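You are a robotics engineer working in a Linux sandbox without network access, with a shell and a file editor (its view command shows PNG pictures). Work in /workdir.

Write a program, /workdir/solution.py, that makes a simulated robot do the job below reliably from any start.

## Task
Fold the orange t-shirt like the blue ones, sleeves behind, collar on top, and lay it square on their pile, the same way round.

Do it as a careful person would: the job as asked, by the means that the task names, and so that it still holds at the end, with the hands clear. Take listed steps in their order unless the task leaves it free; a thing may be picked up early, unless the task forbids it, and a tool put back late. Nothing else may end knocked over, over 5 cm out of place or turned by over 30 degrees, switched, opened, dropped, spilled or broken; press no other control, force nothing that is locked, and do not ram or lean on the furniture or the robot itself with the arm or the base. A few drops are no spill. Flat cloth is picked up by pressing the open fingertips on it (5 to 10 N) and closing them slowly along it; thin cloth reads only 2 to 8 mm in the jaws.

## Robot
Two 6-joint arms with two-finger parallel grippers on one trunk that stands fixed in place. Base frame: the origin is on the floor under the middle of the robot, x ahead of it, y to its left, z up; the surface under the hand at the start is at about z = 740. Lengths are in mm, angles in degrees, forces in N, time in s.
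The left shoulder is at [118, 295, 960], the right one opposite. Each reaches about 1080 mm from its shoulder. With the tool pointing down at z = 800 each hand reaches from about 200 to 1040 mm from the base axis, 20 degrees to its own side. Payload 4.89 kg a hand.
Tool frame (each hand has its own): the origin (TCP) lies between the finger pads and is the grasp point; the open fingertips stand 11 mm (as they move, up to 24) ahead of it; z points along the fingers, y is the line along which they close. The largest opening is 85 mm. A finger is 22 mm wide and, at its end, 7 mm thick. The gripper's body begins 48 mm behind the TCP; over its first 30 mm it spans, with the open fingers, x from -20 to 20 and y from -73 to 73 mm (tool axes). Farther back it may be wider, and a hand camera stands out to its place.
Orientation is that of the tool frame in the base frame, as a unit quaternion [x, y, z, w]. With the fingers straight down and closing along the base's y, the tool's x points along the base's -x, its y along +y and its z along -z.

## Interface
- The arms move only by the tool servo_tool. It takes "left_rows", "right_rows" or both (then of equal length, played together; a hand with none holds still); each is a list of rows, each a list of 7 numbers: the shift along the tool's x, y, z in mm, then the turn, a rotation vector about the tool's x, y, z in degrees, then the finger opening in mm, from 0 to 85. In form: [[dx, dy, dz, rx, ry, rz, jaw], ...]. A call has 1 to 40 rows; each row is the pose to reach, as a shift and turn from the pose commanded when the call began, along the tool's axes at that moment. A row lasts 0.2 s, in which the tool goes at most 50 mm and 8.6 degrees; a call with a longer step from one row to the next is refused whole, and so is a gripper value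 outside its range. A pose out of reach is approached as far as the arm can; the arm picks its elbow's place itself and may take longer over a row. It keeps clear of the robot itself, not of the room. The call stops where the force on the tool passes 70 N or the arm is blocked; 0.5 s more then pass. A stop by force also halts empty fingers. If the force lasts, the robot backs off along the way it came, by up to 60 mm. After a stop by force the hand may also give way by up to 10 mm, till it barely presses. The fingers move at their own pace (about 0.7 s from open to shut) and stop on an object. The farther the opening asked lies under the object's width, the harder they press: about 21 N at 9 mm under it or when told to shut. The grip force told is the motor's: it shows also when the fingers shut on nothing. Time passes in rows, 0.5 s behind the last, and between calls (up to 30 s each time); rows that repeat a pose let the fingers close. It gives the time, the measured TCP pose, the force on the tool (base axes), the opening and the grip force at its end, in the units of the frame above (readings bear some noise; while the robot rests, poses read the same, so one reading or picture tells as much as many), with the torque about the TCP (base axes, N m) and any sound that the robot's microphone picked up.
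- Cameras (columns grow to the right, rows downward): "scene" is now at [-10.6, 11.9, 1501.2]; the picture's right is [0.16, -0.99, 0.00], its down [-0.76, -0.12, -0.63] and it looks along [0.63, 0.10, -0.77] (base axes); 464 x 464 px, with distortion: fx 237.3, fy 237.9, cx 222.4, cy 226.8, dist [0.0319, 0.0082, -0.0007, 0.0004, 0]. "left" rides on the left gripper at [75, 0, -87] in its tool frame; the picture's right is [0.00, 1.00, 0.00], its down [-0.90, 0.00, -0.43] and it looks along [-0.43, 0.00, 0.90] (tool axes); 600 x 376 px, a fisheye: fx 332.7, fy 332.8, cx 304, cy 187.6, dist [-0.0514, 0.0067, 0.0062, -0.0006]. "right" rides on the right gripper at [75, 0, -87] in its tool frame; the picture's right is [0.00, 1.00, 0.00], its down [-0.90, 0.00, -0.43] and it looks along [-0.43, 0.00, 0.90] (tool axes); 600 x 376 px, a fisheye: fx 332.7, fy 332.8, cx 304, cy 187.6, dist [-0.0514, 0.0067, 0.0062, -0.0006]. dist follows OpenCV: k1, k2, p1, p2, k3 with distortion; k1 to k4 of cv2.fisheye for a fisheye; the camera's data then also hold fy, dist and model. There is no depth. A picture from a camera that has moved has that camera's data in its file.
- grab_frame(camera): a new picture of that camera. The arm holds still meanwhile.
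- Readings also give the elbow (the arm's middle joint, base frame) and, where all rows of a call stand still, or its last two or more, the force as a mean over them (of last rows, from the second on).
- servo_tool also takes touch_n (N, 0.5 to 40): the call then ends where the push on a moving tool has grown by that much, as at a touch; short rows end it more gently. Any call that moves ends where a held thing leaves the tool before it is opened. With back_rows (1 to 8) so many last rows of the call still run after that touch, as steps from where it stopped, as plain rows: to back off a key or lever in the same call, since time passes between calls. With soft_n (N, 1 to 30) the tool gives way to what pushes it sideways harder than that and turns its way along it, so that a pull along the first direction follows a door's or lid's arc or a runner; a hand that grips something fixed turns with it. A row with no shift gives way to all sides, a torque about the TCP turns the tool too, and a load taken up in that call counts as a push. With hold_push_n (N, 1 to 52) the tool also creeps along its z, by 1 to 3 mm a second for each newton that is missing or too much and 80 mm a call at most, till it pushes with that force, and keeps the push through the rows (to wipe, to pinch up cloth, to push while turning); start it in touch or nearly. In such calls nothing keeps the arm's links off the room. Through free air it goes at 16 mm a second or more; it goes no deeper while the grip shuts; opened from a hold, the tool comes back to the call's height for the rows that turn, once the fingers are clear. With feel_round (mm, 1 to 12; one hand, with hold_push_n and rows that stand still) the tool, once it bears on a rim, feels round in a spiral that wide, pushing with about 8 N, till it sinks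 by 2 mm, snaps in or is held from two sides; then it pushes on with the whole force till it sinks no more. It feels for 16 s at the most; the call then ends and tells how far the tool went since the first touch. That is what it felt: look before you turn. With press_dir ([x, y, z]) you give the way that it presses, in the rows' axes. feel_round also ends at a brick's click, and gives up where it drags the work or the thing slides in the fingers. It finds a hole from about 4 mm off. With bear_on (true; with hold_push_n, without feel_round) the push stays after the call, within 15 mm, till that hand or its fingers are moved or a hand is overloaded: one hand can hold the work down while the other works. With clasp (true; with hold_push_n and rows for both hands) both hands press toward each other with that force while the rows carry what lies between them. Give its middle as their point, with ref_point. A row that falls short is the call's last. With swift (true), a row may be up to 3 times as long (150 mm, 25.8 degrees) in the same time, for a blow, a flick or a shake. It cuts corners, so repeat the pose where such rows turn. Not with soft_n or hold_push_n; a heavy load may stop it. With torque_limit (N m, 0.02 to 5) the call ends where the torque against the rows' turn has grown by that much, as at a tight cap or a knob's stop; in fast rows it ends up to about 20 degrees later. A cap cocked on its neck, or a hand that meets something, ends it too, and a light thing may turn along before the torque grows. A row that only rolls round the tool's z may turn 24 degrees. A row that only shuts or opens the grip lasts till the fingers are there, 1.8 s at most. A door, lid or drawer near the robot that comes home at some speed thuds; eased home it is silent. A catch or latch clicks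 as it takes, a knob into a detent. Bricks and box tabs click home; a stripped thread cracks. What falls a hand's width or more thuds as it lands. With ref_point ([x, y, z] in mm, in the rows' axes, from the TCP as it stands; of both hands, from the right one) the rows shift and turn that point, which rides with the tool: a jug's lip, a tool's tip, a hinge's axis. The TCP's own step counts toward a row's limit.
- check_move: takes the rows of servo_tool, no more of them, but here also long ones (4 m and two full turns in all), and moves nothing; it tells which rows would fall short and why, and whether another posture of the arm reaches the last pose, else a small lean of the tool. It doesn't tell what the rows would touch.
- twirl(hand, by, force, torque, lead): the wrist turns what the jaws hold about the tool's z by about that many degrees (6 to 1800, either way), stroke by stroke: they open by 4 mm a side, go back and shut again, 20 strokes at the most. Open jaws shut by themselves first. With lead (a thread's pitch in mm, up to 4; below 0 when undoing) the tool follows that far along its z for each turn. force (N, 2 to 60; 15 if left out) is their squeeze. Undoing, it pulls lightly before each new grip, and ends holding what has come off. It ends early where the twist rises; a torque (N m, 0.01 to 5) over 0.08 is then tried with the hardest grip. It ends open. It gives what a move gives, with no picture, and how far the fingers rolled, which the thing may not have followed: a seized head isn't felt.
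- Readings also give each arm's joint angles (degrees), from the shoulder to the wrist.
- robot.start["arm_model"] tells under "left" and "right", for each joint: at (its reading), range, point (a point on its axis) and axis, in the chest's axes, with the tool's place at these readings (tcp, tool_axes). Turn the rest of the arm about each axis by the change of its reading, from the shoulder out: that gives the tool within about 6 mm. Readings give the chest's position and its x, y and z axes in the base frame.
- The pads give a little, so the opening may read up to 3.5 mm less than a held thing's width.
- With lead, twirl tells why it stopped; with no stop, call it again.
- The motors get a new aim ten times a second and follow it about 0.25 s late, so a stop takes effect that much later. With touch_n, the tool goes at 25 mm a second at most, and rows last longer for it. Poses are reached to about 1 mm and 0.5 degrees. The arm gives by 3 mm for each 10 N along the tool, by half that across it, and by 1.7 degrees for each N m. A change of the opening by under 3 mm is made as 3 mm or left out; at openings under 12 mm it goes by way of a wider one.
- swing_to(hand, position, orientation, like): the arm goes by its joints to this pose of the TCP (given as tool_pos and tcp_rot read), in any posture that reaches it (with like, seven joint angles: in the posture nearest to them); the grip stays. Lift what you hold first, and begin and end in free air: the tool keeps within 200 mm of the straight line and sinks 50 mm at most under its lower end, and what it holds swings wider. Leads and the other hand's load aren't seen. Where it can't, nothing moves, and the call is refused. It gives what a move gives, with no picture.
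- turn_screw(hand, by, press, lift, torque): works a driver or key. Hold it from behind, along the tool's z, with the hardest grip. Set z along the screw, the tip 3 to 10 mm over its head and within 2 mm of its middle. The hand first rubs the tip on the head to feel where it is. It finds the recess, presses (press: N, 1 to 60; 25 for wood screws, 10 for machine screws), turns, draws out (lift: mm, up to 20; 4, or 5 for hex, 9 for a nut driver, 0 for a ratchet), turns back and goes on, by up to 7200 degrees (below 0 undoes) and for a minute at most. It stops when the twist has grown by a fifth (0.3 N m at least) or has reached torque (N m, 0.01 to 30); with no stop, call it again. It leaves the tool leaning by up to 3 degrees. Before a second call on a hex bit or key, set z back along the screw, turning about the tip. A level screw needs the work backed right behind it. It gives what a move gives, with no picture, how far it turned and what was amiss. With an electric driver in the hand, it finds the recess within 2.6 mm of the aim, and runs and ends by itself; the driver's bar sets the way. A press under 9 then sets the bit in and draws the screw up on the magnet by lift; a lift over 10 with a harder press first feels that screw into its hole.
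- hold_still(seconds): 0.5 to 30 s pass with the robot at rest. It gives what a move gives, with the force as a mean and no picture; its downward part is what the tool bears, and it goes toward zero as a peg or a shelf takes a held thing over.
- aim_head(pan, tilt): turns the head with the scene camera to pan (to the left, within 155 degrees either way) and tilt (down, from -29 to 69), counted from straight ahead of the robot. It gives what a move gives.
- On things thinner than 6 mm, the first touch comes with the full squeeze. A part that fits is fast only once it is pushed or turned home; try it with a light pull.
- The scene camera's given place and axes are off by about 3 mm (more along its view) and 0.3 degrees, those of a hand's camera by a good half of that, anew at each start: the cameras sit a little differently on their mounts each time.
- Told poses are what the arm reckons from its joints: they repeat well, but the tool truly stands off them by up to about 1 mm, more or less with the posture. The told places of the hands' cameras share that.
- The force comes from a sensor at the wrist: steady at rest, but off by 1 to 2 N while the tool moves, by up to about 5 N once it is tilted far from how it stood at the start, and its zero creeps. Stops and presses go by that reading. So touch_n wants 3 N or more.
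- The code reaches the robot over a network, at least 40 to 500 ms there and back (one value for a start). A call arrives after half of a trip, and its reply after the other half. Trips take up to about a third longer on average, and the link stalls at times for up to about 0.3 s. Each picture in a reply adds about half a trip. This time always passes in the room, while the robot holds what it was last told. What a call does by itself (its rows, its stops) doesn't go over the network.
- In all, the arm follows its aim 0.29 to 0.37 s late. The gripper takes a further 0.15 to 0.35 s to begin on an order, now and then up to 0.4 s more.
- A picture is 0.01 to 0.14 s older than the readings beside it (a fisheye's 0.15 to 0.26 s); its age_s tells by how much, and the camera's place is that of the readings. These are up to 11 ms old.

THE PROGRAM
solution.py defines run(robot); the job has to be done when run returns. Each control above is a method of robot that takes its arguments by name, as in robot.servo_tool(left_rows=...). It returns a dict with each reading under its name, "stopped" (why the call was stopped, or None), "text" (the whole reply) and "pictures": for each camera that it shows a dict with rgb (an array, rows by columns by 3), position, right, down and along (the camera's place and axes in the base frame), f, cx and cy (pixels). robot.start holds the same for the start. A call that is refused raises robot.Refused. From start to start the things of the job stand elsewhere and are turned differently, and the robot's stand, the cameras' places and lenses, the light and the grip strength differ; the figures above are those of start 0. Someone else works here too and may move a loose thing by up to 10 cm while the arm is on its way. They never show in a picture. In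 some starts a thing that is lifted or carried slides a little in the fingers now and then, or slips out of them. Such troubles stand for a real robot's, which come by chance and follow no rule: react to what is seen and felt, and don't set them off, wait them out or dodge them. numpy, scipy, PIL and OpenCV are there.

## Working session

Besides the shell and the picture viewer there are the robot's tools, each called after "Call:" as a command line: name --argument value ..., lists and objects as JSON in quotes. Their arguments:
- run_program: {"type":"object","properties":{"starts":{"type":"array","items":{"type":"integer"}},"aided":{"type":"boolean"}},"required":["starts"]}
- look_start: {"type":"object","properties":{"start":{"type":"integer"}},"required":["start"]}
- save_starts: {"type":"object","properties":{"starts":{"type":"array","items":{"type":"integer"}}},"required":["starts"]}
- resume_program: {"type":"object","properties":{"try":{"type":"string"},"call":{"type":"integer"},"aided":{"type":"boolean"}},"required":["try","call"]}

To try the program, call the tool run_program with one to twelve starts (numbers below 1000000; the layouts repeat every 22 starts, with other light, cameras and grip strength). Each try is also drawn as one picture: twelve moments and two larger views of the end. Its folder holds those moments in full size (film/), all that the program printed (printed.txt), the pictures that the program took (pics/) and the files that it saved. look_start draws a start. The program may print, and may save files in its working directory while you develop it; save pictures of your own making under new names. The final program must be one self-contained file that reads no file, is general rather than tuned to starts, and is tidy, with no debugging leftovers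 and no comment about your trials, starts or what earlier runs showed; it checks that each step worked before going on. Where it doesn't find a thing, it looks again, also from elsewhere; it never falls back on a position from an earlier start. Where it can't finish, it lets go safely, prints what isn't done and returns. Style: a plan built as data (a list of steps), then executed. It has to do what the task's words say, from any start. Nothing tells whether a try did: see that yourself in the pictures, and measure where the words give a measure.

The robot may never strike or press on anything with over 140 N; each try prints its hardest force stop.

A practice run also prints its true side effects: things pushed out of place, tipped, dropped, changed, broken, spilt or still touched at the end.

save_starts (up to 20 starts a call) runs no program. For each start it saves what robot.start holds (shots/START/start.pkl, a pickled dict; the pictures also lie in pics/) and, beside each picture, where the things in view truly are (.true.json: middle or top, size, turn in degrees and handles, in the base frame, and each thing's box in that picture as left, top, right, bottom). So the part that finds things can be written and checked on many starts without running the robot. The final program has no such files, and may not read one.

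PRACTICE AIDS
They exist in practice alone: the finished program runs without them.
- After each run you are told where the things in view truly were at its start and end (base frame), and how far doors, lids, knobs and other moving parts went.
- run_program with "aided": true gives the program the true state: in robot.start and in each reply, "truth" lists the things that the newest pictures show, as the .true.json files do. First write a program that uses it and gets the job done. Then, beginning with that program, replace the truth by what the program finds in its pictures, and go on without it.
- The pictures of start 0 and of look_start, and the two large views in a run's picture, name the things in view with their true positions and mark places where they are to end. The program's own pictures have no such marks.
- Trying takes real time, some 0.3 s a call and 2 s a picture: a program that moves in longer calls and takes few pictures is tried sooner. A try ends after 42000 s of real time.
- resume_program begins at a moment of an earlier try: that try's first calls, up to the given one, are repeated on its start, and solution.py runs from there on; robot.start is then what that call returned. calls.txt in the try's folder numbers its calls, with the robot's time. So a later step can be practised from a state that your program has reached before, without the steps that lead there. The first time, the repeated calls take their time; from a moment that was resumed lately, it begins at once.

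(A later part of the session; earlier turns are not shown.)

```bash
cd /workdir; cat dev/e_work.py dev/c_shirt.py
```

```text
# ---------------------------------------------------------------- handling cloth

Sight = namedtuple("Sight", "mask border views z")


def paths_of(plan, purpose):
    if plan[1] is None:
        raise Spoilt(f"the hands cannot reach to {purpose}")
    return plan[1]


def part(paths, first, last=None):
    return {h: path[first:last] for h, path in paths.items()}


class Worker(Mover):
    """Looks at the cloth, pinches it up and lets it go."""

    def __init__(self, robot):
        super().__init__(robot)
        self.holding = set()
        self.sight = self.whereabouts = self.shirt = self.rested = self.pile_print = None
        self.pile_drawn = np.zeros(2)
        self.tried, self.lays, self.near_side, self.on_pile, self.spoilt = [], 0, 1, False, False

    def view(self, camera, z):
        """A picture is older than its readings, so the arms first come to rest."""
        if self.reading is not self.rested:
            self.reading = self.rested = self.robot.hold_still(seconds=0.5)
        return View(self.robot.grab_frame(camera=camera)["pictures"][camera], z, self.balls())

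    def viewpoints(self, hand, target):
        usual = heading(self.table.ahead) / 2 - 30 * self.arm[hand].side
        for turn, (back, height, lean) in product(np.arange(-75, 76, 15), ((250, 500, 11), (170, 500, 5), (340, 450, 20))):
            way = direction(usual + turn)
            yield 0.3 * abs(turn) + abs(back - 250) / 8, [pose(target - back * way, TABLE_Z + height, usual + turn, lean * way, 85)]

    def viewpoints_above(self, hand, target):
        for turn in np.arange(-150, 151, 15):
            yaw = heading(self.arm[hand].outward(target)) + turn
            p = pose(target + 39 * direction(yaw), TABLE_Z + 370, yaw, -17 * direction(yaw), 85)
            yield 0.05 * abs(turn) + np.linalg.norm(self.leaning(hand, p) - p), [p]

    def nearer_hand(self, place):
        return min(HANDS, key=lambda h: np.linalg.norm(place - self.arm[h].base[:2]))

    def views_of(self, target, z, above):
        """Views from the free hands, or the nearer hand's alone from straight above."""
        free, nearer = [h for h in HANDS if h not in self.holding], self.nearer_hand(target)
        options = {nearer: list(self.viewpoints_above(nearer, target))} if above else {h: list(self.viewpoints(h, target)) for h in free}
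        paths = self.choose({**options, **{h: [(0.0, [self.at[h]])] for h in self.holding}})[1]
        self.travel({h: paths.get(h, [ASIDE[h]])[0] if paths else HOME[h] for h in free})
        return [self.view(h, z) for h in options]

    def look(self, z=TABLE_Z + 4, above=False):
        """Looks at the shirt, and once more from a better place if it is not where it was left."""
        for _ in range(3):
            views = self.views_of(self.whereabouts, z, above)
            shown = [solid(v.orange & (self.table.depth(MAP_PLACES) > -10), 10) for v in views]
            patches = blobs(solid(np.any(shown, 0) & np.all([cloth | ~v.seen for cloth, v in zip(shown, views)], 0), 4), 5000)
            if not patches:
                self.whereabouts = MAP_PLACES[self.search()[1]].mean(0)
                continue
            self.sight = Sight(patches[0], outline(patches[0]), views, z)
            aimed, self.whereabouts = self.whereabouts, MAP_PLACES[patches[0]].mean(0)
            if np.linalg.norm(aimed - self.whereabouts) < 160 or self.holding:
                return self.sight
        raise Setback("the orange shirt is not to be seen from close by")

    def search(self):
        """Looks round with the head: its view, and in it the orange shirt and the pile."""
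        self.travel(HOME)
        for pan in (0, 25, -25):
            self.robot.aim_head(pan=pan, tilt=50)
            view = self.view("scene", TABLE_Z)
            shirt, pile = garment(view, view.orange), garment(view, view.blue)
            if shirt is not None and (pile is not None or self.pile):
                return view, shirt, pile
        raise Setback("the orange shirt or the blue pile is not to be seen")

    def measure_pile(self, near):
        for _ in range(3):
            views = self.views_of(near, self.pile_top - 10, above=True)
            mask = garment(views[0], views[0].blue)
            if mask is None:
                mask = self.search()[2]
            if mask is None:
                break
            aimed, near = near, MAP_PLACES[mask].mean(0)
            if np.linalg.norm(near - aimed) > 40:
                continue
            if self.pile is None:
                self.pile_top = self.height_under(self.nearer_hand(aimed), views[0], mask)
            view = View(views[0].picture, self.pile_top - 10)
            mask = garment(view, view.blue)
            pile = mask is not None and folded_frame(view, mask)
            if pile:
                self.pile, self.pile_print = pile, print_place(view, mask, pile)
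                return
        raise Setback("the top of the blue pile is not to be made out")

    def height_under(self, hand, view, mask):
        """The height of a patch in a hand's view, from a second view beside it."""
        here = self.at[hand]
        self.travel({hand: changed(here, xy=here[:2] - 110 * self.arm[hand].outward(here))})
        second = self.view(hand, self.pile_top)
        return height_of(MAP_PLACES[~grown(~mask, 16) & second.seen], (view.picture, second.picture), TABLE_Z + np.arange(10.0, 150.0))

    def pile_has_moved(self, views):
        """Follows the pile in views in which the shirt hides some of it."""
        pile = follow_pile(self.pile, views)
        note("follow", self.pile.local(pile.origin).round(), round(heading(pile.ahead) - heading(self.pile.ahead), 1))
        moved = np.linalg.norm(pile.corners() - self.pile.corners(), axis=1).max() > 22
        if moved:
            self.pile = pile
        return moved

    def push_pile(self, shift):
        """Slides the pile along one of its axes, with the open fingertips against the lowest shirt."""
        way = unit(shift)
        edge = self.pile.origin - abs(self.pile.axes @ way) @ self.pile.size / 2 * way

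        def ways(hand):
            facing = heading(self.arm[hand].outward(edge))
            for flip, lean in product((0, 180), (25, 12, 0)):
                twist = wrap(heading(way) + flip - facing)
                p = pose(edge - 48 * way, TABLE_Z + 4, facing + twist, lean * way, 85)
                p = raised(p, tip_drop(p))
                path = np.array([raised(p, HOVER), p, raised(changed(p, xy=edge + shift - 8 * way), HOVER)])
                yield 25 - lean + 0.03 * abs(twist) if self.room_for(hand, path)[0].min() >= 15 else np.inf, path

        plan = min((self.choose({h: list(ways(h))}) for h in HANDS), key=lambda plan: plan[0])
        if plan[1] is None:
            raise Setback("no hand can reach to push the pile")
        (hand, (over, start, end)), = plan[1].items()
        note("push", hand, start.round(), end.round())
        self.travel({**ASIDE, hand: over})
        self.go({hand: [raised(start, 70)]})
        self.follow({hand: [start, changed(end, z=start[2])]}, 20.0, touch_n=30.0)
        back = changed(self.at[hand], xy=self.at[hand][:2] - 35 * way)
        self.follow({hand: [raised(back, 5), raised(back, HOVER)]})
        self.sight = None

    def check_unmoved(self, hand):
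        """From just above a pinch: the cloth must still lie as it did at the last look."""
        view = self.view(hand, self.sight.z)
        near = view.seen & (np.linalg.norm(MAP_PLACES - self.at[hand][:2], axis=2) < 60)
        gone = self.sight.mask & ~grown(solid(view.orange, 10), 10)
        come = view.orange & (view.warmth > 0.45) & ~grown(self.sight.mask, 20)
        note("unmoved", np.sum(gone & near) * 4, np.sum(come & near) * 4)
        if np.sum((gone | come) & near) * CELL**2 > 600:
            self.sight = None
            raise Setback("the shirt has been moved")

    def pinch(self, paths, heaped=False):
        """Presses the open fingertips on the cloth at the start of each path and closes them; a heap is felt for."""
        poses = {h: path[1] for h, path in paths.items() if h not in self.holding}
        self.travel({h: paths[h][0] if h in paths else ASIDE[h] for h in HANDS if h not in self.holding})
        for h in poses:
            self.check_unmoved(h)
        inward = {h: way_into(self.sight.mask, p[:2]) for h, p in poses.items()}
        self.sight, zero = None, {h: self.force(h)[2] for h in poses}
        if heaped:
            self.follow({h: [p] for h, p in poses.items()}, 10.0, touch_n=6.0)
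            poses = {h: self.at[h] for h in poses}
        for push in (6.0, 9.0, 9.0):
            self.go({h: [raised(p, 24), raised(p, 8), p] for h, p in poses.items()})
            pressed = {h: raised(p, np.clip((self.force(h)[2] - zero[h] - push) / 2.1, -3, 10)) for h, p in poses.items()}
            if self.follow({h: [p, changed(p, jaw=0)] for h, p in pressed.items()}):
                self.go({h: [changed(p, jaw=0)] for h, p in pressed.items()})
            self.holding |= {h for h in poses if self.has_cloth(h)}
            poses = {h: changed(p, xy=p[:2] + 9 * inward[h]) for h, p in poses.items() if h not in self.holding}
            if not poses:
                return
            self.go({h: [raised(self.at[h], 24), raised(p, 24)] for h, p in poses.items()})
        raise Setback("the fingers caught no cloth")

    def bring(self, paths, pace=45.0):
        """Moves hands that hold the cloth."""
        try:
            self.go(paths, pace)
        except Setback as setback:
            raise Spoilt(str(setback)) from None
        if not all(map(self.has_cloth, self.holding)):
            raise Spoilt("the cloth slipped out of the fingers")

    def plan_onward(self, *choices):
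        """Paths for hands that hold the cloth, along the first set of tracks that is within reach."""
        for tracks in choices:
            plan = self.plan_pinches({h: (None, track) for h, track in tracks.items()})
            if plan[1]:
                break
        return paths_of(plan, "carry the shirt")

    def let_go(self, paths):
        """Plays the last three poses of the paths: open, draw back, rise."""
        self.holding -= set(paths)
        try:
            self.go(part(paths, -3, -2))
            self.go(part(paths, -2), [20, 45])
        except Setback:
            self.free_hands()

    def free_hands(self):
        """After a setback: lays down what is still held, opens the hands and lifts them clear."""
        self.holding = set(filter(self.has_cloth, self.holding))
        for h in sorted(HANDS, key=lambda h: h in self.holding):
            if h in self.holding and self.at[h][2] > self.pile_top + 60:
                shift = self.open_place(300, 330) - np.mean([self.at[k][:2] for k in self.holding], 0)
                for share in (1.0, 0.6, 0.0):
                    paths = self.plan_pinches({k: (None, [pose(self.at[k][:2] + share * shift, z) for z in (self.at[k][2], self.pile_top + 50)])
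                                               for k in self.holding})[1]
                    if paths and not self.follow(part(paths, 2)):
                        break
            if self.at[h][2] < TABLE_Z + 200 or self.at[h][6] == 0:
                self.follow({h: [changed(self.at[h], jaw=max(self.at[h][6], 40))]})
                for path in (leaving(self.at[h], self.at[h][6]), [raised(self.at[h], 100)]):
                    if self.margin({h: self.leaning(h, path)}) >= 0:
                        self.follow({h: self.leaning(h, path)})
                        break
            if h in self.holding:
                self.holding.remove(h)
                self.tried, self.sight = self.tried[-1:] + [self.at[h][:2]], None
            if self.holding:
                with suppress(Setback):
                    self.travel({h: ASIDE[h]})

    def on_table(self, places, margin=-10.0):
        """The places, with those beyond a margin inside the table's near edge moved onto it."""
        return places + np.outer(np.maximum(margin - self.table.size[0] / 2 - self.table.local(places)[:, 0], 0), self.table.ahead)

    def surface_under(self, place):
        return self.pile_top if self.pile.depth(place) > 0 else TABLE_Z

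    def open_place(self, from_edge, from_pile, least=0.0):
        """A place on the free part of the table: so far from its near edge and left of the pile, and `least` ahead of the robot."""
        place = self.table.place((from_edge - self.table.size[0] / 2, self.table.local(self.pile.corners())[:, 1].max() + from_pile))
        return place + max(0.0, least - place @ self.table.ahead) * self.table.ahead


# ---------------------------------------------------------------- the shirt's shape
# The left half of a t-shirt's outline as (ahead, left), counted from the top of the collar.

NECK, COLLAR, SHOULDER, SEAM, UPPER_SLEEVE, SLEEVE_TIP, CUFF, ARMPIT, HEM = HALF_SHIRT = np.array(
    [(-10, 0), (0, 56), (-16, 75), (-47, 148), (-80, 205), (-130, 263), (-215, 207), (-206, 173), (-478, 171)], float)
MIRROR = np.array([1.0, -1.0])
WHOLE_SHIRT = np.vstack([HALF_SHIRT, HALF_SHIRT[::-1] * MIRROR])


def match_stretch(border, stretch):
    """Where a stretch of the pattern best fits an outline: the misfit (mm) and the pattern's frame."""
    pattern, ring = resample(stretch, 6.0) @ [1, 1j], border @ [1, 1j]
    best = (np.inf, None)
    for pull in (0.9, 0.93, 0.96, 1.0, 1.04):
        runs = ring[(np.arange(len(ring))[:, None] + np.round(np.arange(len(pattern)) * 3 * pull).astype(int)) % len(ring)]
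        a, b = pattern - pattern.mean(), runs - runs.mean(1, keepdims=True)
        turns = np.exp(1j * np.angle(b @ a.conj()))
        misfits = np.sqrt(np.mean(abs(b - turns[:, None] * a) ** 2, axis=1))
        i = np.argmin(misfits)
        if misfits[i] < best[0]:
            origin = runs[i].mean() - turns[i] * pattern.mean()
            best = (misfits[i], Frame((origin.real, origin.imag), (turns[i].real, turns[i].imag)))
    return best


def find_shoulder(border):
    """The collar with one spread shoulder and sleeve: the misfit and the pattern's frame."""
    stretch = np.vstack([HALF_SHIRT[:7], (CUFF + ARMPIT) / 2])
    return min(match_stretch(border, stretch), match_stretch(border, stretch[::-1] * MIRROR), key=lambda match: match[0])


def top_edge(left):
    return np.array([np.interp(abs(left), HALF_SHIRT[:6, 1], HALF_SHIRT[:6, 0]), left])


def inset(ahead):
    """How much narrower than the pile a side is folded, since it springs back, most at the hem."""
    return np.interp(ahead, (HEM[0], SLEEVE_TIP[0]), (23, 3))


def pattern(left=np.inf, right=np.inf):
    """The outline of the shirt with its sides folded in for these half widths."""
    ahead, across = resample(WHOLE_SHIRT, 2.0).T
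    return np.column_stack([ahead, np.clip(across, inset(ahead) - right, left - inset(ahead))])


def fit_pattern(border, shape, ahead, cut_off):
    """The frame that lays a shape, as `cut_off` leaves it, over an outline; it is turned about as `ahead` tells."""
    shape, tree = resample(shape, 8.0), cKDTree(border)
    middle = shape.mean(0)

    def frame(v):
        about = Frame(border.mean(0) + v[:2], direction(heading(ahead) + v[2] / 4))
        return Frame(about.place(-middle), about.ahead)

    v = np.zeros(3)
    for reach in (30.0, 6.0):
        v = optimize.least_squares(lambda v: tree.query(cut_off(frame(v).place(shape)))[0], v, loss="cauchy", f_scale=reach).x
    return frame(v)


def crossing(frame, border, axis, at, sign):
    """The outermost place where the border crosses the line at which that coordinate of the frame is `at`."""
    local = frame.local(border)
    return border[np.argmax(sign * local[:, 1 - axis] - 20 * np.maximum(abs(local[:, axis] - at) - 3, 0))]


def outermost(border, way):
    return border[np.argmax(border @ way)]


def nearest(border, place):
    return border[np.argmin(np.linalg.norm(border - place, axis=1))]


def filled(polygon):
    return cv2.fillPoly(np.zeros(MAP_SHAPE, np.uint8), [to_cell(polygon).round().astype(np.int32)], 1) > 0
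```

```bash
cd /workdir; cat dev/b_see.py dev/dbg.py dev/lib.py; cat dev/head.txt dev/final.py
```

```text
# ---------------------------------------------------------------- seeing
# Pictures are redrawn as maps: views from straight above onto a level plane.

CELL = 2.0
MAP_ORIGIN = np.array([1500.0, 1100.0])
MAP_SHAPE = (750, 1100)


def to_place(cells):
    """Base-frame x, y of map cells given as (column, row)."""
    return MAP_ORIGIN - CELL * np.asarray(cells, float)[..., ::-1]


def to_cell(places):
    return ((MAP_ORIGIN - np.asarray(places, float)[..., :2]) / CELL)[..., ::-1]


MAP_PLACES = to_place(np.stack(np.meshgrid(np.arange(MAP_SHAPE[1]), np.arange(MAP_SHAPE[0])), -1)).astype(np.float32)


def value_at(image, places):
    columns, rows = np.moveaxis(to_cell(places), -1, 0)
    return ndimage.map_coordinates(image.astype(np.float32, copy=False), [rows, columns], float, order=1, mode="nearest")


def project(picture, points):
    """Pixels of base-frame points; points behind the camera fall outside the picture."""
    d = np.asarray(points) - np.asarray(picture["position"], np.float32)
    x, y, z = (d @ np.asarray(picture[axis], np.float32) for axis in ("right", "down", "along"))
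    k = [float(c) for c in picture.get("dist", [])] + [0.0] * 5
    if picture.get("model") == "fisheye":
        r = np.hypot(x, y) + 1e-6
        t = np.arctan2(r, z)
        t2 = t * t
        scale = t * (1 + t2 * (k[0] + t2 * (k[1] + t2 * (k[2] + t2 * k[3])))) / r
        u, v = x * scale, y * scale
    else:
        a, b = np.clip(x / np.maximum(z, 1), -3, 3), np.clip(y / np.maximum(z, 1), -3, 3)
        r2 = a * a + b * b
        scale = 1 + r2 * (k[0] + r2 * (k[1] + r2 * k[4]))
        u = a * scale + 2 * k[2] * a * b + k[3] * (r2 + 2 * a * a)
        v = b * scale + k[2] * (r2 + 2 * b * b) + 2 * k[3] * a * b
    pixels = np.stack([picture["cx"] + picture["f"] * u, picture["cy"] + picture.get("fy", picture["f"]) * v], -1)
    return np.where((z > 1)[..., None], pixels, -100).astype(np.float32)


def blobs(mask, least):
    """The connected parts of a mask of at least that many square mm, the largest first."""
    _, labels, stats, _ = cv2.connectedComponentsWithStats(mask.astype(np.uint8))
    order = 1 + np.argsort(-stats[1:, cv2.CC_STAT_AREA])
    return [labels == i for i in order if stats[i, cv2.CC_STAT_AREA] * CELL**2 >= least]


def disc(radius):
    n = int(round(radius / CELL))
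    return cv2.getStructuringElement(cv2.MORPH_ELLIPSE, (2 * n + 1, 2 * n + 1))


def outline(mask):
    """The border of a mask, anticlockwise, as places 2 mm apart."""
    contours, _ = cv2.findContours(mask.astype(np.uint8), cv2.RETR_EXTERNAL, cv2.CHAIN_APPROX_NONE)
    ring = ndimage.gaussian_filter1d(to_place(max(contours, key=cv2.contourArea)[:, 0]), 1.5, axis=0, mode="wrap")
    return resample(np.vstack([ring, ring[:1]]), 2.0)


def way_into(mask, place):
    """From a place near the border of a mask, the direction in which most of it lies."""
    rays = MAP_PLACES[mask] - place
    return unit(rays[np.linalg.norm(rays, axis=1) < 45].sum(0))


def resample(line, step):
    run = np.r_[0, np.cumsum(np.linalg.norm(np.diff(line, axis=0), axis=1))]
    at = np.arange(0, run[-1], step)
    return np.column_stack([np.interp(at, run, column) for column in np.transpose(line)])


class Frame:
    """A place on the table with a direction, and the size of a rectangle about it."""

    def __init__(self, origin, ahead, size=(0.0, 0.0)):
        self.origin, self.ahead, self.size = np.array(origin, float), unit(ahead), np.array(size, float)
        self.left = left_of(self.ahead)
        self.axes = np.array([self.ahead, self.left])

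    def local(self, places):
        return (np.asarray(places)[..., :2] - self.origin) @ self.axes.T

    def place(self, local):
        return self.origin + np.asarray(local, float) @ self.axes

    def depth(self, places):
        """How far places lie inside the rectangle."""
        return np.min(self.size / 2 - abs(self.local(places)), axis=-1)

    def corners(self):
        return self.place(self.size / 2 * [(1, 1), (1, -1), (-1, -1), (-1, 1)])

    def rim(self):
        return resample(self.corners()[[0, 1, 2, 3, 0]], 2.0)

    def axis_along(self, way):
        return max((self.ahead, self.left, -self.ahead, -self.left), key=lambda axis: axis @ way)

    def between(self, low, high):
        return Frame(self.place(np.add(low, high) / 2), self.ahead, np.subtract(high, low))


class View:
    """One picture as a map at the height z; `balls` are the parts of the robot that may hide it."""

    def __init__(self, picture, z, balls=None):
        self.picture = picture
        points = np.dstack([MAP_PLACES, np.full(MAP_SHAPE, z, np.float32)])
        pixels = project(picture, points)
        rgb = np.ascontiguousarray(picture["rgb"]).astype(np.float32)
        plain = (np.ptp(rgb, axis=2) < 0.4 * rgb.max(2)) & (rgb.max(2) > 90) & (rgb.max(2) < 250)
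        if plain.sum() > 500:
            rgb /= np.median(rgb[plain] / rgb[plain].mean(1, keepdims=True), 0)
        self.rgb = cv2.remap(rgb, pixels, None, cv2.INTER_LINEAR, borderMode=cv2.BORDER_REPLICATE)
        self.seen = cv2.remap(np.ones(rgb.shape[:2], np.uint8), pixels, None, cv2.INTER_NEAREST) > 0
        if balls is not None:
            self.seen &= ~self.hidden(points[2::5, 2::5] - picture["position"], balls[0] - picture["position"], balls[1])
        r, g, b = cv2.split(cv2.GaussianBlur(self.rgb, (0, 0), 0.7))
        self.grey = (r + g + b) / 3
        self.warmth = (r - b) / (r + b + 20)
        self.orange = self.seen & (self.warmth > 0.29) & (r > 1.2 * g)
        if self.orange.any():
            self.orange &= self.warmth > 0.53 * np.median(self.warmth[self.orange])
        self.blue = self.seen & (self.warmth < -0.16) & (b > 1.2 * g)

    @staticmethod
    def hidden(rays, centres, radii):
        away = np.linalg.norm(centres, axis=1)
        clear = away > radii + 25
        rays = rays / np.linalg.norm(rays, axis=2, keepdims=True)
        hit = (rays @ centres[clear].T > np.sqrt(away[clear] ** 2 - radii[clear] ** 2)).any(2)
        return cv2.resize(hit.astype(np.uint8), MAP_SHAPE[::-1], interpolation=cv2.INTER_NEAREST) > 0


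def grown(mask, radius):
    return cv2.dilate(mask.astype(np.uint8), disc(radius)) > 0


def solid(mask, radius):
    """A mask with its gaps and holes filled."""
    return ndimage.binary_fill_holes(cv2.morphologyEx(mask.astype(np.uint8), cv2.MORPH_CLOSE, disc(radius)))


def garment(view, colour):
    """The patch of that colour which is most like a garment on a plain table, or None."""
    best, found = 0.0, None
    for patch in blobs(cv2.morphologyEx(colour.astype(np.uint8), cv2.MORPH_OPEN, disc(6)), 12000)[:12]:
        ring = grown(patch, 50) & ~grown(patch, 20) & view.seen
        score = np.mean(abs(view.warmth[ring]) < 0.1) * np.median(abs(view.warmth[patch])) if ring.any() else 0.0
        if score > max(best, 0.15):
            best, found = score, solid(patch, 20)
    return found


def find_table(view, garments):
    """The table's rectangle: on each side of the garments, the first long edge that is sharper than a shadow's."""
    usable = (~grown(~view.seen, 12) & ~grown(garments, 30)).astype(np.float32)
    shade = cv2.GaussianBlur(np.log(view.grey + 10), (0, 0), 2.0)
    slope = -np.dstack(np.gradient(shade)) * usable[..., None]
    middle = MAP_PLACES[garments].mean(0)
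    near = (np.linalg.norm(MAP_PLACES - middle, axis=2) < 650) & (np.linalg.norm(slope, axis=2) > 0.006)
    places, slopes = MAP_PLACES[near] - middle, np.clip(slope[near], -0.05, 0.05)

    def sharpness(angle):
        return np.sum(np.bincount(((places @ direction(angle) + 700) / 6).astype(int), slopes @ direction(angle)) ** 2)

    frame = Frame(middle, direction(max(np.arange(-60, 60.1, 0.5), key=sharpness)))

    def edge(way, low, high):
        steps = np.arange(np.max((MAP_PLACES[garments] - middle) @ way), 1300.0, CELL)
        grid = middle + steps[:, None, None] * way + np.arange(low, high, 10.0)[:, None] * left_of(way)
        known = value_at(usable, grid) > 0.9
        change = abs(np.ma.median(np.ma.array(value_at(slope @ way, grid), mask=~known), axis=1).filled(0))
        change[known.sum(1) < 12] = 0
        hits = np.nonzero(change > max(0.01, 0.2 * change.max()))[0]
        if len(hits) == 0:
            return steps[np.nonzero(known.sum(1) >= 12)[0].max(initial=0)]
        return steps[hits[0] + np.argmax(change[hits[0]:hits[0] + 8])]

    far, close = edge(frame.ahead, -500, 500), edge(-frame.ahead, -500, 500)
    left, right = edge(frame.left, 30 - far, close - 30), edge(-frame.left, 30 - close, far - 30)
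    return frame.between((-close, -right), (far, left))


def fit_rectangle(border):
    """The rectangle along whose sides most of an outline runs."""
    centre, size, angle = cv2.minAreaRect(border.astype(np.float32))

    def frame(v):
        return Frame(v[:2], direction(v[2]), v[3:])

    guess = np.r_[centre, angle, np.array(size) - 10]
    return frame(optimize.least_squares(lambda v: frame(v).depth(border), guess, loss="soft_l1", f_scale=2.0).x)


def ink(view, mask):
    """Where the white print shows on a garment."""
    inner = ~grown(~mask, 14) & view.seen
    pale = cv2.GaussianBlur(view.rgb.min(2) / (view.rgb.max(2) + 10), (0, 0), 1.0)
    return inner & (pale > np.median(pale[inner]) + 0.15) & (view.grey > np.median(view.grey[inner])) if inner.any() else inner


def extent(frame, border):
    local = frame.local(border)
    return frame.between(*np.percentile(local, (3, 97), axis=0))


def box_of(border, ahead):
    """The rectangle of an outline, pointing the most nearly along `ahead`."""
    box = fit_rectangle(border)
    return extent(Frame(box.origin, box.axis_along(ahead)), border)


def folded_frame(view, mask):
    """The rectangle of a folded shirt, pointing to its collar: away from the print, which lies by the fold."""
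    border, printed = outline(mask), ink(view, mask)
    if printed.sum() * CELL**2 < 300:
        return None
    return box_of(border, border.mean(0) - MAP_PLACES[printed].mean(0))


def print_place(view, mask, frame):
    """How far the print of a folded shirt lies from the collar's end, and how far to the left of the middle."""
    low, high = np.percentile(frame.local(MAP_PLACES[ink(view, mask)]), (2, 98), axis=0)
    return np.array([frame.size[0] / 2 - high[0], (low[1] + high[1]) / 2])


def follow_pile(pile, views):
    """The pile's rectangle, moved off the bare table and onto as much of its outline as the views show past the shirt."""
    blues = [solid(v.blue, 14) for v in views]
    bare = np.any([v.seen & ~solid(blue | grown(v.warmth > 0.2, 10), 4) for v, blue in zip(views, blues)], 0)
    patches = blobs(np.any(blues, 0) & ~bare & (pile.depth(MAP_PLACES) > -170), 3000)
    rim = MAP_PLACES[np.any(patches, 0) & grown(bare, 2)]
    astray = CELL * ndimage.distance_transform_edt(bare).astype(np.float32)

    def frame(v):
        return Frame(pile.origin + v[:2], direction(heading(pile.ahead) + 25 * np.tanh(v[2] / 50)), pile.size)

    def misfits(v):
        return np.r_[frame(v).depth(rim), value_at(astray, frame(v).place(pile.local(pile.rim()[::5]))), 0.2 * v]

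    fits = [optimize.least_squares(misfits, (x, y, 0.0), loss="soft_l1", f_scale=3.0) for x, y in product((0.0, 70.0, -70.0), repeat=2)]
    return frame(min(fits, key=lambda fit: fit.cost).x)


def height_of(places, pictures, heights):
    """The height at which two pictures agree best about these places."""
    def likeness(z):
        points = np.column_stack([places, np.full(len(places), z)])
        a, b = (ndimage.map_coordinates(grey, project(p, points).T[::-1], order=1) for p, grey in zip(pictures, greys))
        return np.nan_to_num(np.corrcoef(a, b)[0, 1])

    greys = [cv2.GaussianBlur(np.mean(p["rgb"], axis=2), (0, 0), 1.2) for p in pictures]
    return max(heights, key=likeness)


import time as _time, pickle as _pickle
_T0 = _time.time(); _N = [0]; _CALLS = [0]; TRUTH = {}
class Spy:
    """Development wrapper: logs calls and keeps the pictures."""
    def __init__(s, robot):
        s._r = robot; s.start = dict(robot.start); s.Refused = robot.Refused
        s.start.setdefault("arm_model", {"left": {"point": [[60, 420, 0]]}, "right": {"point": [[60, -420, 0]]}})
        s._truth(robot.start, False)
    def _truth(s, r, show=True):
        for t in (r.get("truth") or [])[::-1]:
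            TRUTH["shirt" if "orange" in t["name"] else "pile"] = t
            if show and "orange" in t["name"]:
                print("     truth", np.array(t.get("own_corners", [])).astype(int).tolist(), t.get("neck"), t.get("lies_open"), t.get("top_z"), file=open("log.txt", "a"))
    def __getattr__(s, name):
        f = getattr(s._r, name)
        def g(**kw):
            r = f(**kw); _CALLS[0] += 1
            if name == "grab_frame":
                _pickle.dump((r["pictures"][kw["camera"]], r.get("truth")), open(f"f{_CALLS[0]:03d}.pkl", "wb"))
                print(f"#{_CALLS[0]} pic {kw['camera']}", file=open("log.txt", "a")); s._truth(r)
            elif "left_tool_pos" in r and name != "hold_still":
                n = max([len(v) for k, v in kw.items() if k.endswith("_rows") and k != "back_rows"] + [0])
                print(f"#{_CALLS[0]} {_time.time()-_T0:.0f}s t={r['t']:.1f} n={n}", *[f"{h[0]}{np.round(r[h+'_tool_pos']).astype(int).tolist()} F{r[h+'_wrist_force']} w{r[h+'_width']}".replace(", ", ",") for h in HANDS if h + "_rows" in kw], (r["stopped"] or "")[:110], *[x[:140] for x in r["text"].split("\n") if "reach" in x or "sound" in x], file=open("log.txt", "a"))
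            return r
        return g
def note(*a):
    print("  ", *a, file=open("log.txt", "a"))
def snap(view, name, pts=(), lines=(), mask=None):
    im = np.clip(view.rgb, 0, 255).astype(np.uint8).copy()
    m = view.orange if mask is None else mask
    for l in lines: cv2.polylines(im, [np.round(to_cell(np.array(l))).astype(np.int32)], False, (0, 200, 0), 1)
    for p in pts: cv2.circle(im, tuple(int(round(c)) for c in to_cell(p)), 3, (0, 0, 255), -1)
    if m.any():
        ys, xs = np.nonzero(m); c = ((xs.min() + xs.max()) / 2, (ys.min() + ys.max()) / 2)
        im = cv2.getRectSubPix(im, (420, 420), (round(c[0]) + 0.5, round(c[1]) + 0.5))
    cv2.putText(im, f"{_CALLS[0]} {name}", (4, 14), 0, 0.5, (0, 0, 160), 1)
    _N[0] += 1
    cv2.imwrite(f"s{_N[0]:03d}_{name}.png", im[:, :, ::-1])

def why_not(W, jobs):
    for h, (pinch, track) in jobs.items():
        c, p = W.plan_pinches({h: (pinch, track)})
        starts = [(0.0, W.at[h])] if pinch is None else list(W.ways_to_pinch(h, pinch))
        rooms = [W.room_for(h, W.leaning(h, np.vstack([q, path])))[0] for _, q in starts for _, path in W.ways_along(h, q, track, None)]
        note(h, "best room", max(rooms, key=min).round(), "track", np.array(track)[:, :4].round().tolist(), "at", W.at[h].round())
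_plan = Mover.plan_pinches
def _planned(W, jobs):
    r = _plan(W, jobs)
    if r[1] is None and WHY and not BUSY: BUSY.append(1); why_not(W, jobs); BUSY.pop()
    return r
Mover.plan_pinches = _planned
import os as _os
WHY = bool(_os.environ.get("WHY"))
_go = Mover.go
def _gone(W, paths, *a, **k):
    if W.margin(paths) < 0:
        rows = W.rows_through(paths, 40.0); n = len(next(iter(rows.values())))
        l, r = (W.room_for(h, np.vstack([W.at[h], rows.get(h, [W.at[h]] * n)])) for h in HANDS)
        note("NOROOM", l[0].round(), r[0].round(), least_gaps(l[1:], r[1:]).round())
    return _go(W, paths, *a, **k)
Mover.go = _gone
np.set_printoptions(linewidth=300, suppress=True)
_choose = Mover.choose
def _chosen(W, options):
    r = _choose(W, options)
    if r[1] is None and len(options) == 2 and WHY:
        K = {}
        for h in HANDS:
            P = W.leaning(h, np.array([p for _, p in options[h]])); room, c, rad = W.room_for(h, P.reshape(-1, 7))
            ok = room.reshape(len(P), -1).min(1) > 2; K[h] = (P[ok], c.reshape(len(P), -1, len(rad), 3)[ok], rad)
            note(h, ok.sum(), "of", len(P), sorted({tuple(p[1, 3:6].round().astype(int).tolist()) for p in P[ok]})[:30])
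        g = [(least_gaps((a, K["left"][2]), (b, K["right"][2])), p, q) for p, a in zip(*K["left"][:2]) for q, b in zip(*K["right"][:2])]
        if g: g = max(g, key=lambda x: x[0].min()); note("gaps", g[0].round(), g[1][1].round(), g[2][1].round())
    return r
Mover.choose = _chosen
BUSY = []
DEFAULT = dict(sidejaw=24, halfjaw=36, hlean=25)
def dev_start(robot):
    global V
    V = dict(DEFAULT, **VARIANTS.get(round(robot.start["pictures"]["scene"]["f"], 1), {})); note(V); return Spy(robot)
def dev_spoil(index):
    if V.get("spoil") == index: V.pop("spoil"); raise Spoilt("on purpose")
_travel = Mover.travel
def _travelled(W, goals):
    try: return _travel(W, goals)
    except Setback:
        P = {h: [g] for h, g in goals.items()}; rows = W.rows_through(P, 60.0); n = len(next(iter(rows.values())))
        l, r = (W.room_for(h, np.vstack([W.at[h], rows.get(h, [W.at[h]] * n)])) for h in HANDS)
        note("NOWAY", [W.at[h].round() for h in HANDS], {h: g.round() for h, g in goals.items()}, l[0].round(), r[0].round(), least_gaps(l[1:], r[1:]).round()); raise
Mover.travel = _travelled
import sys,pickle,glob,re,json,time
exec(''.join(open(f'/workdir/dev/{n}.py').read() for n in ('a_base','b_see','c_shirt','d_move','e_work','f_jobs')))
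np.set_printoptions(linewidth=250,suppress=True)
def load(run,n): return pickle.load(open(f'/workdir/runs/{run.replace("s","_start")}/f{int(n):03d}.pkl','rb'))
def sight(run,ns,z):
    vs=[View(load(run,n)[0],z) for n in ns]
    ms=[garment(v,v.orange) for v in vs]
    m=blobs(np.any([v.orange&m for v,m in zip(vs,ms)],0)&np.all([v.orange|~v.seen for v in vs],0),1000)[0]; m=ndimage.binary_fill_holes(m)
    return Sight(m,outline(m),vs)
def edges(F,b,at,axis=0):
    q=F.local(b); out=[]
    for a in at:
        w=q[abs(q[:,axis]-a)<3,1-axis]; out.append((int(w.max()),int(w.min())) if len(w) else None)
    return out
"""Folds the orange t-shirt like the blue ones and lays it on their pile.

The shirt is stretched between two far corners until its collar lies open, taken by
the shoulders and laid face down. Both sides are folded in with their sleeves, the hem
is folded up to the collar, and the packet is turned over onto the pile.
PLAN, at the end, lists these steps, each with the check that it has to pass.
"""

# builds the final solution.py (no dev aids)
import re
src=open('/workdir/dev/head.txt').read()+''.join(open(f'/workdir/dev/{n}.py').read() for n in ('a_base','b_see','c_shirt','d_move','e_work','f_jobs','g_plan'))
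src=''.join(l for l in src.splitlines(True) if not re.match(r'\s*(note\(|snap\(|robot = dev_start|dev_spoil\()',l))
src=re.sub(r'LAST_FRESH_START, TIME_LIMIT = .*','LAST_FRESH_START, TIME_LIMIT = 1200.0, 1700.0',src)
open('/workdir/solution.py','w').write(src.rstrip()+'\n')
```

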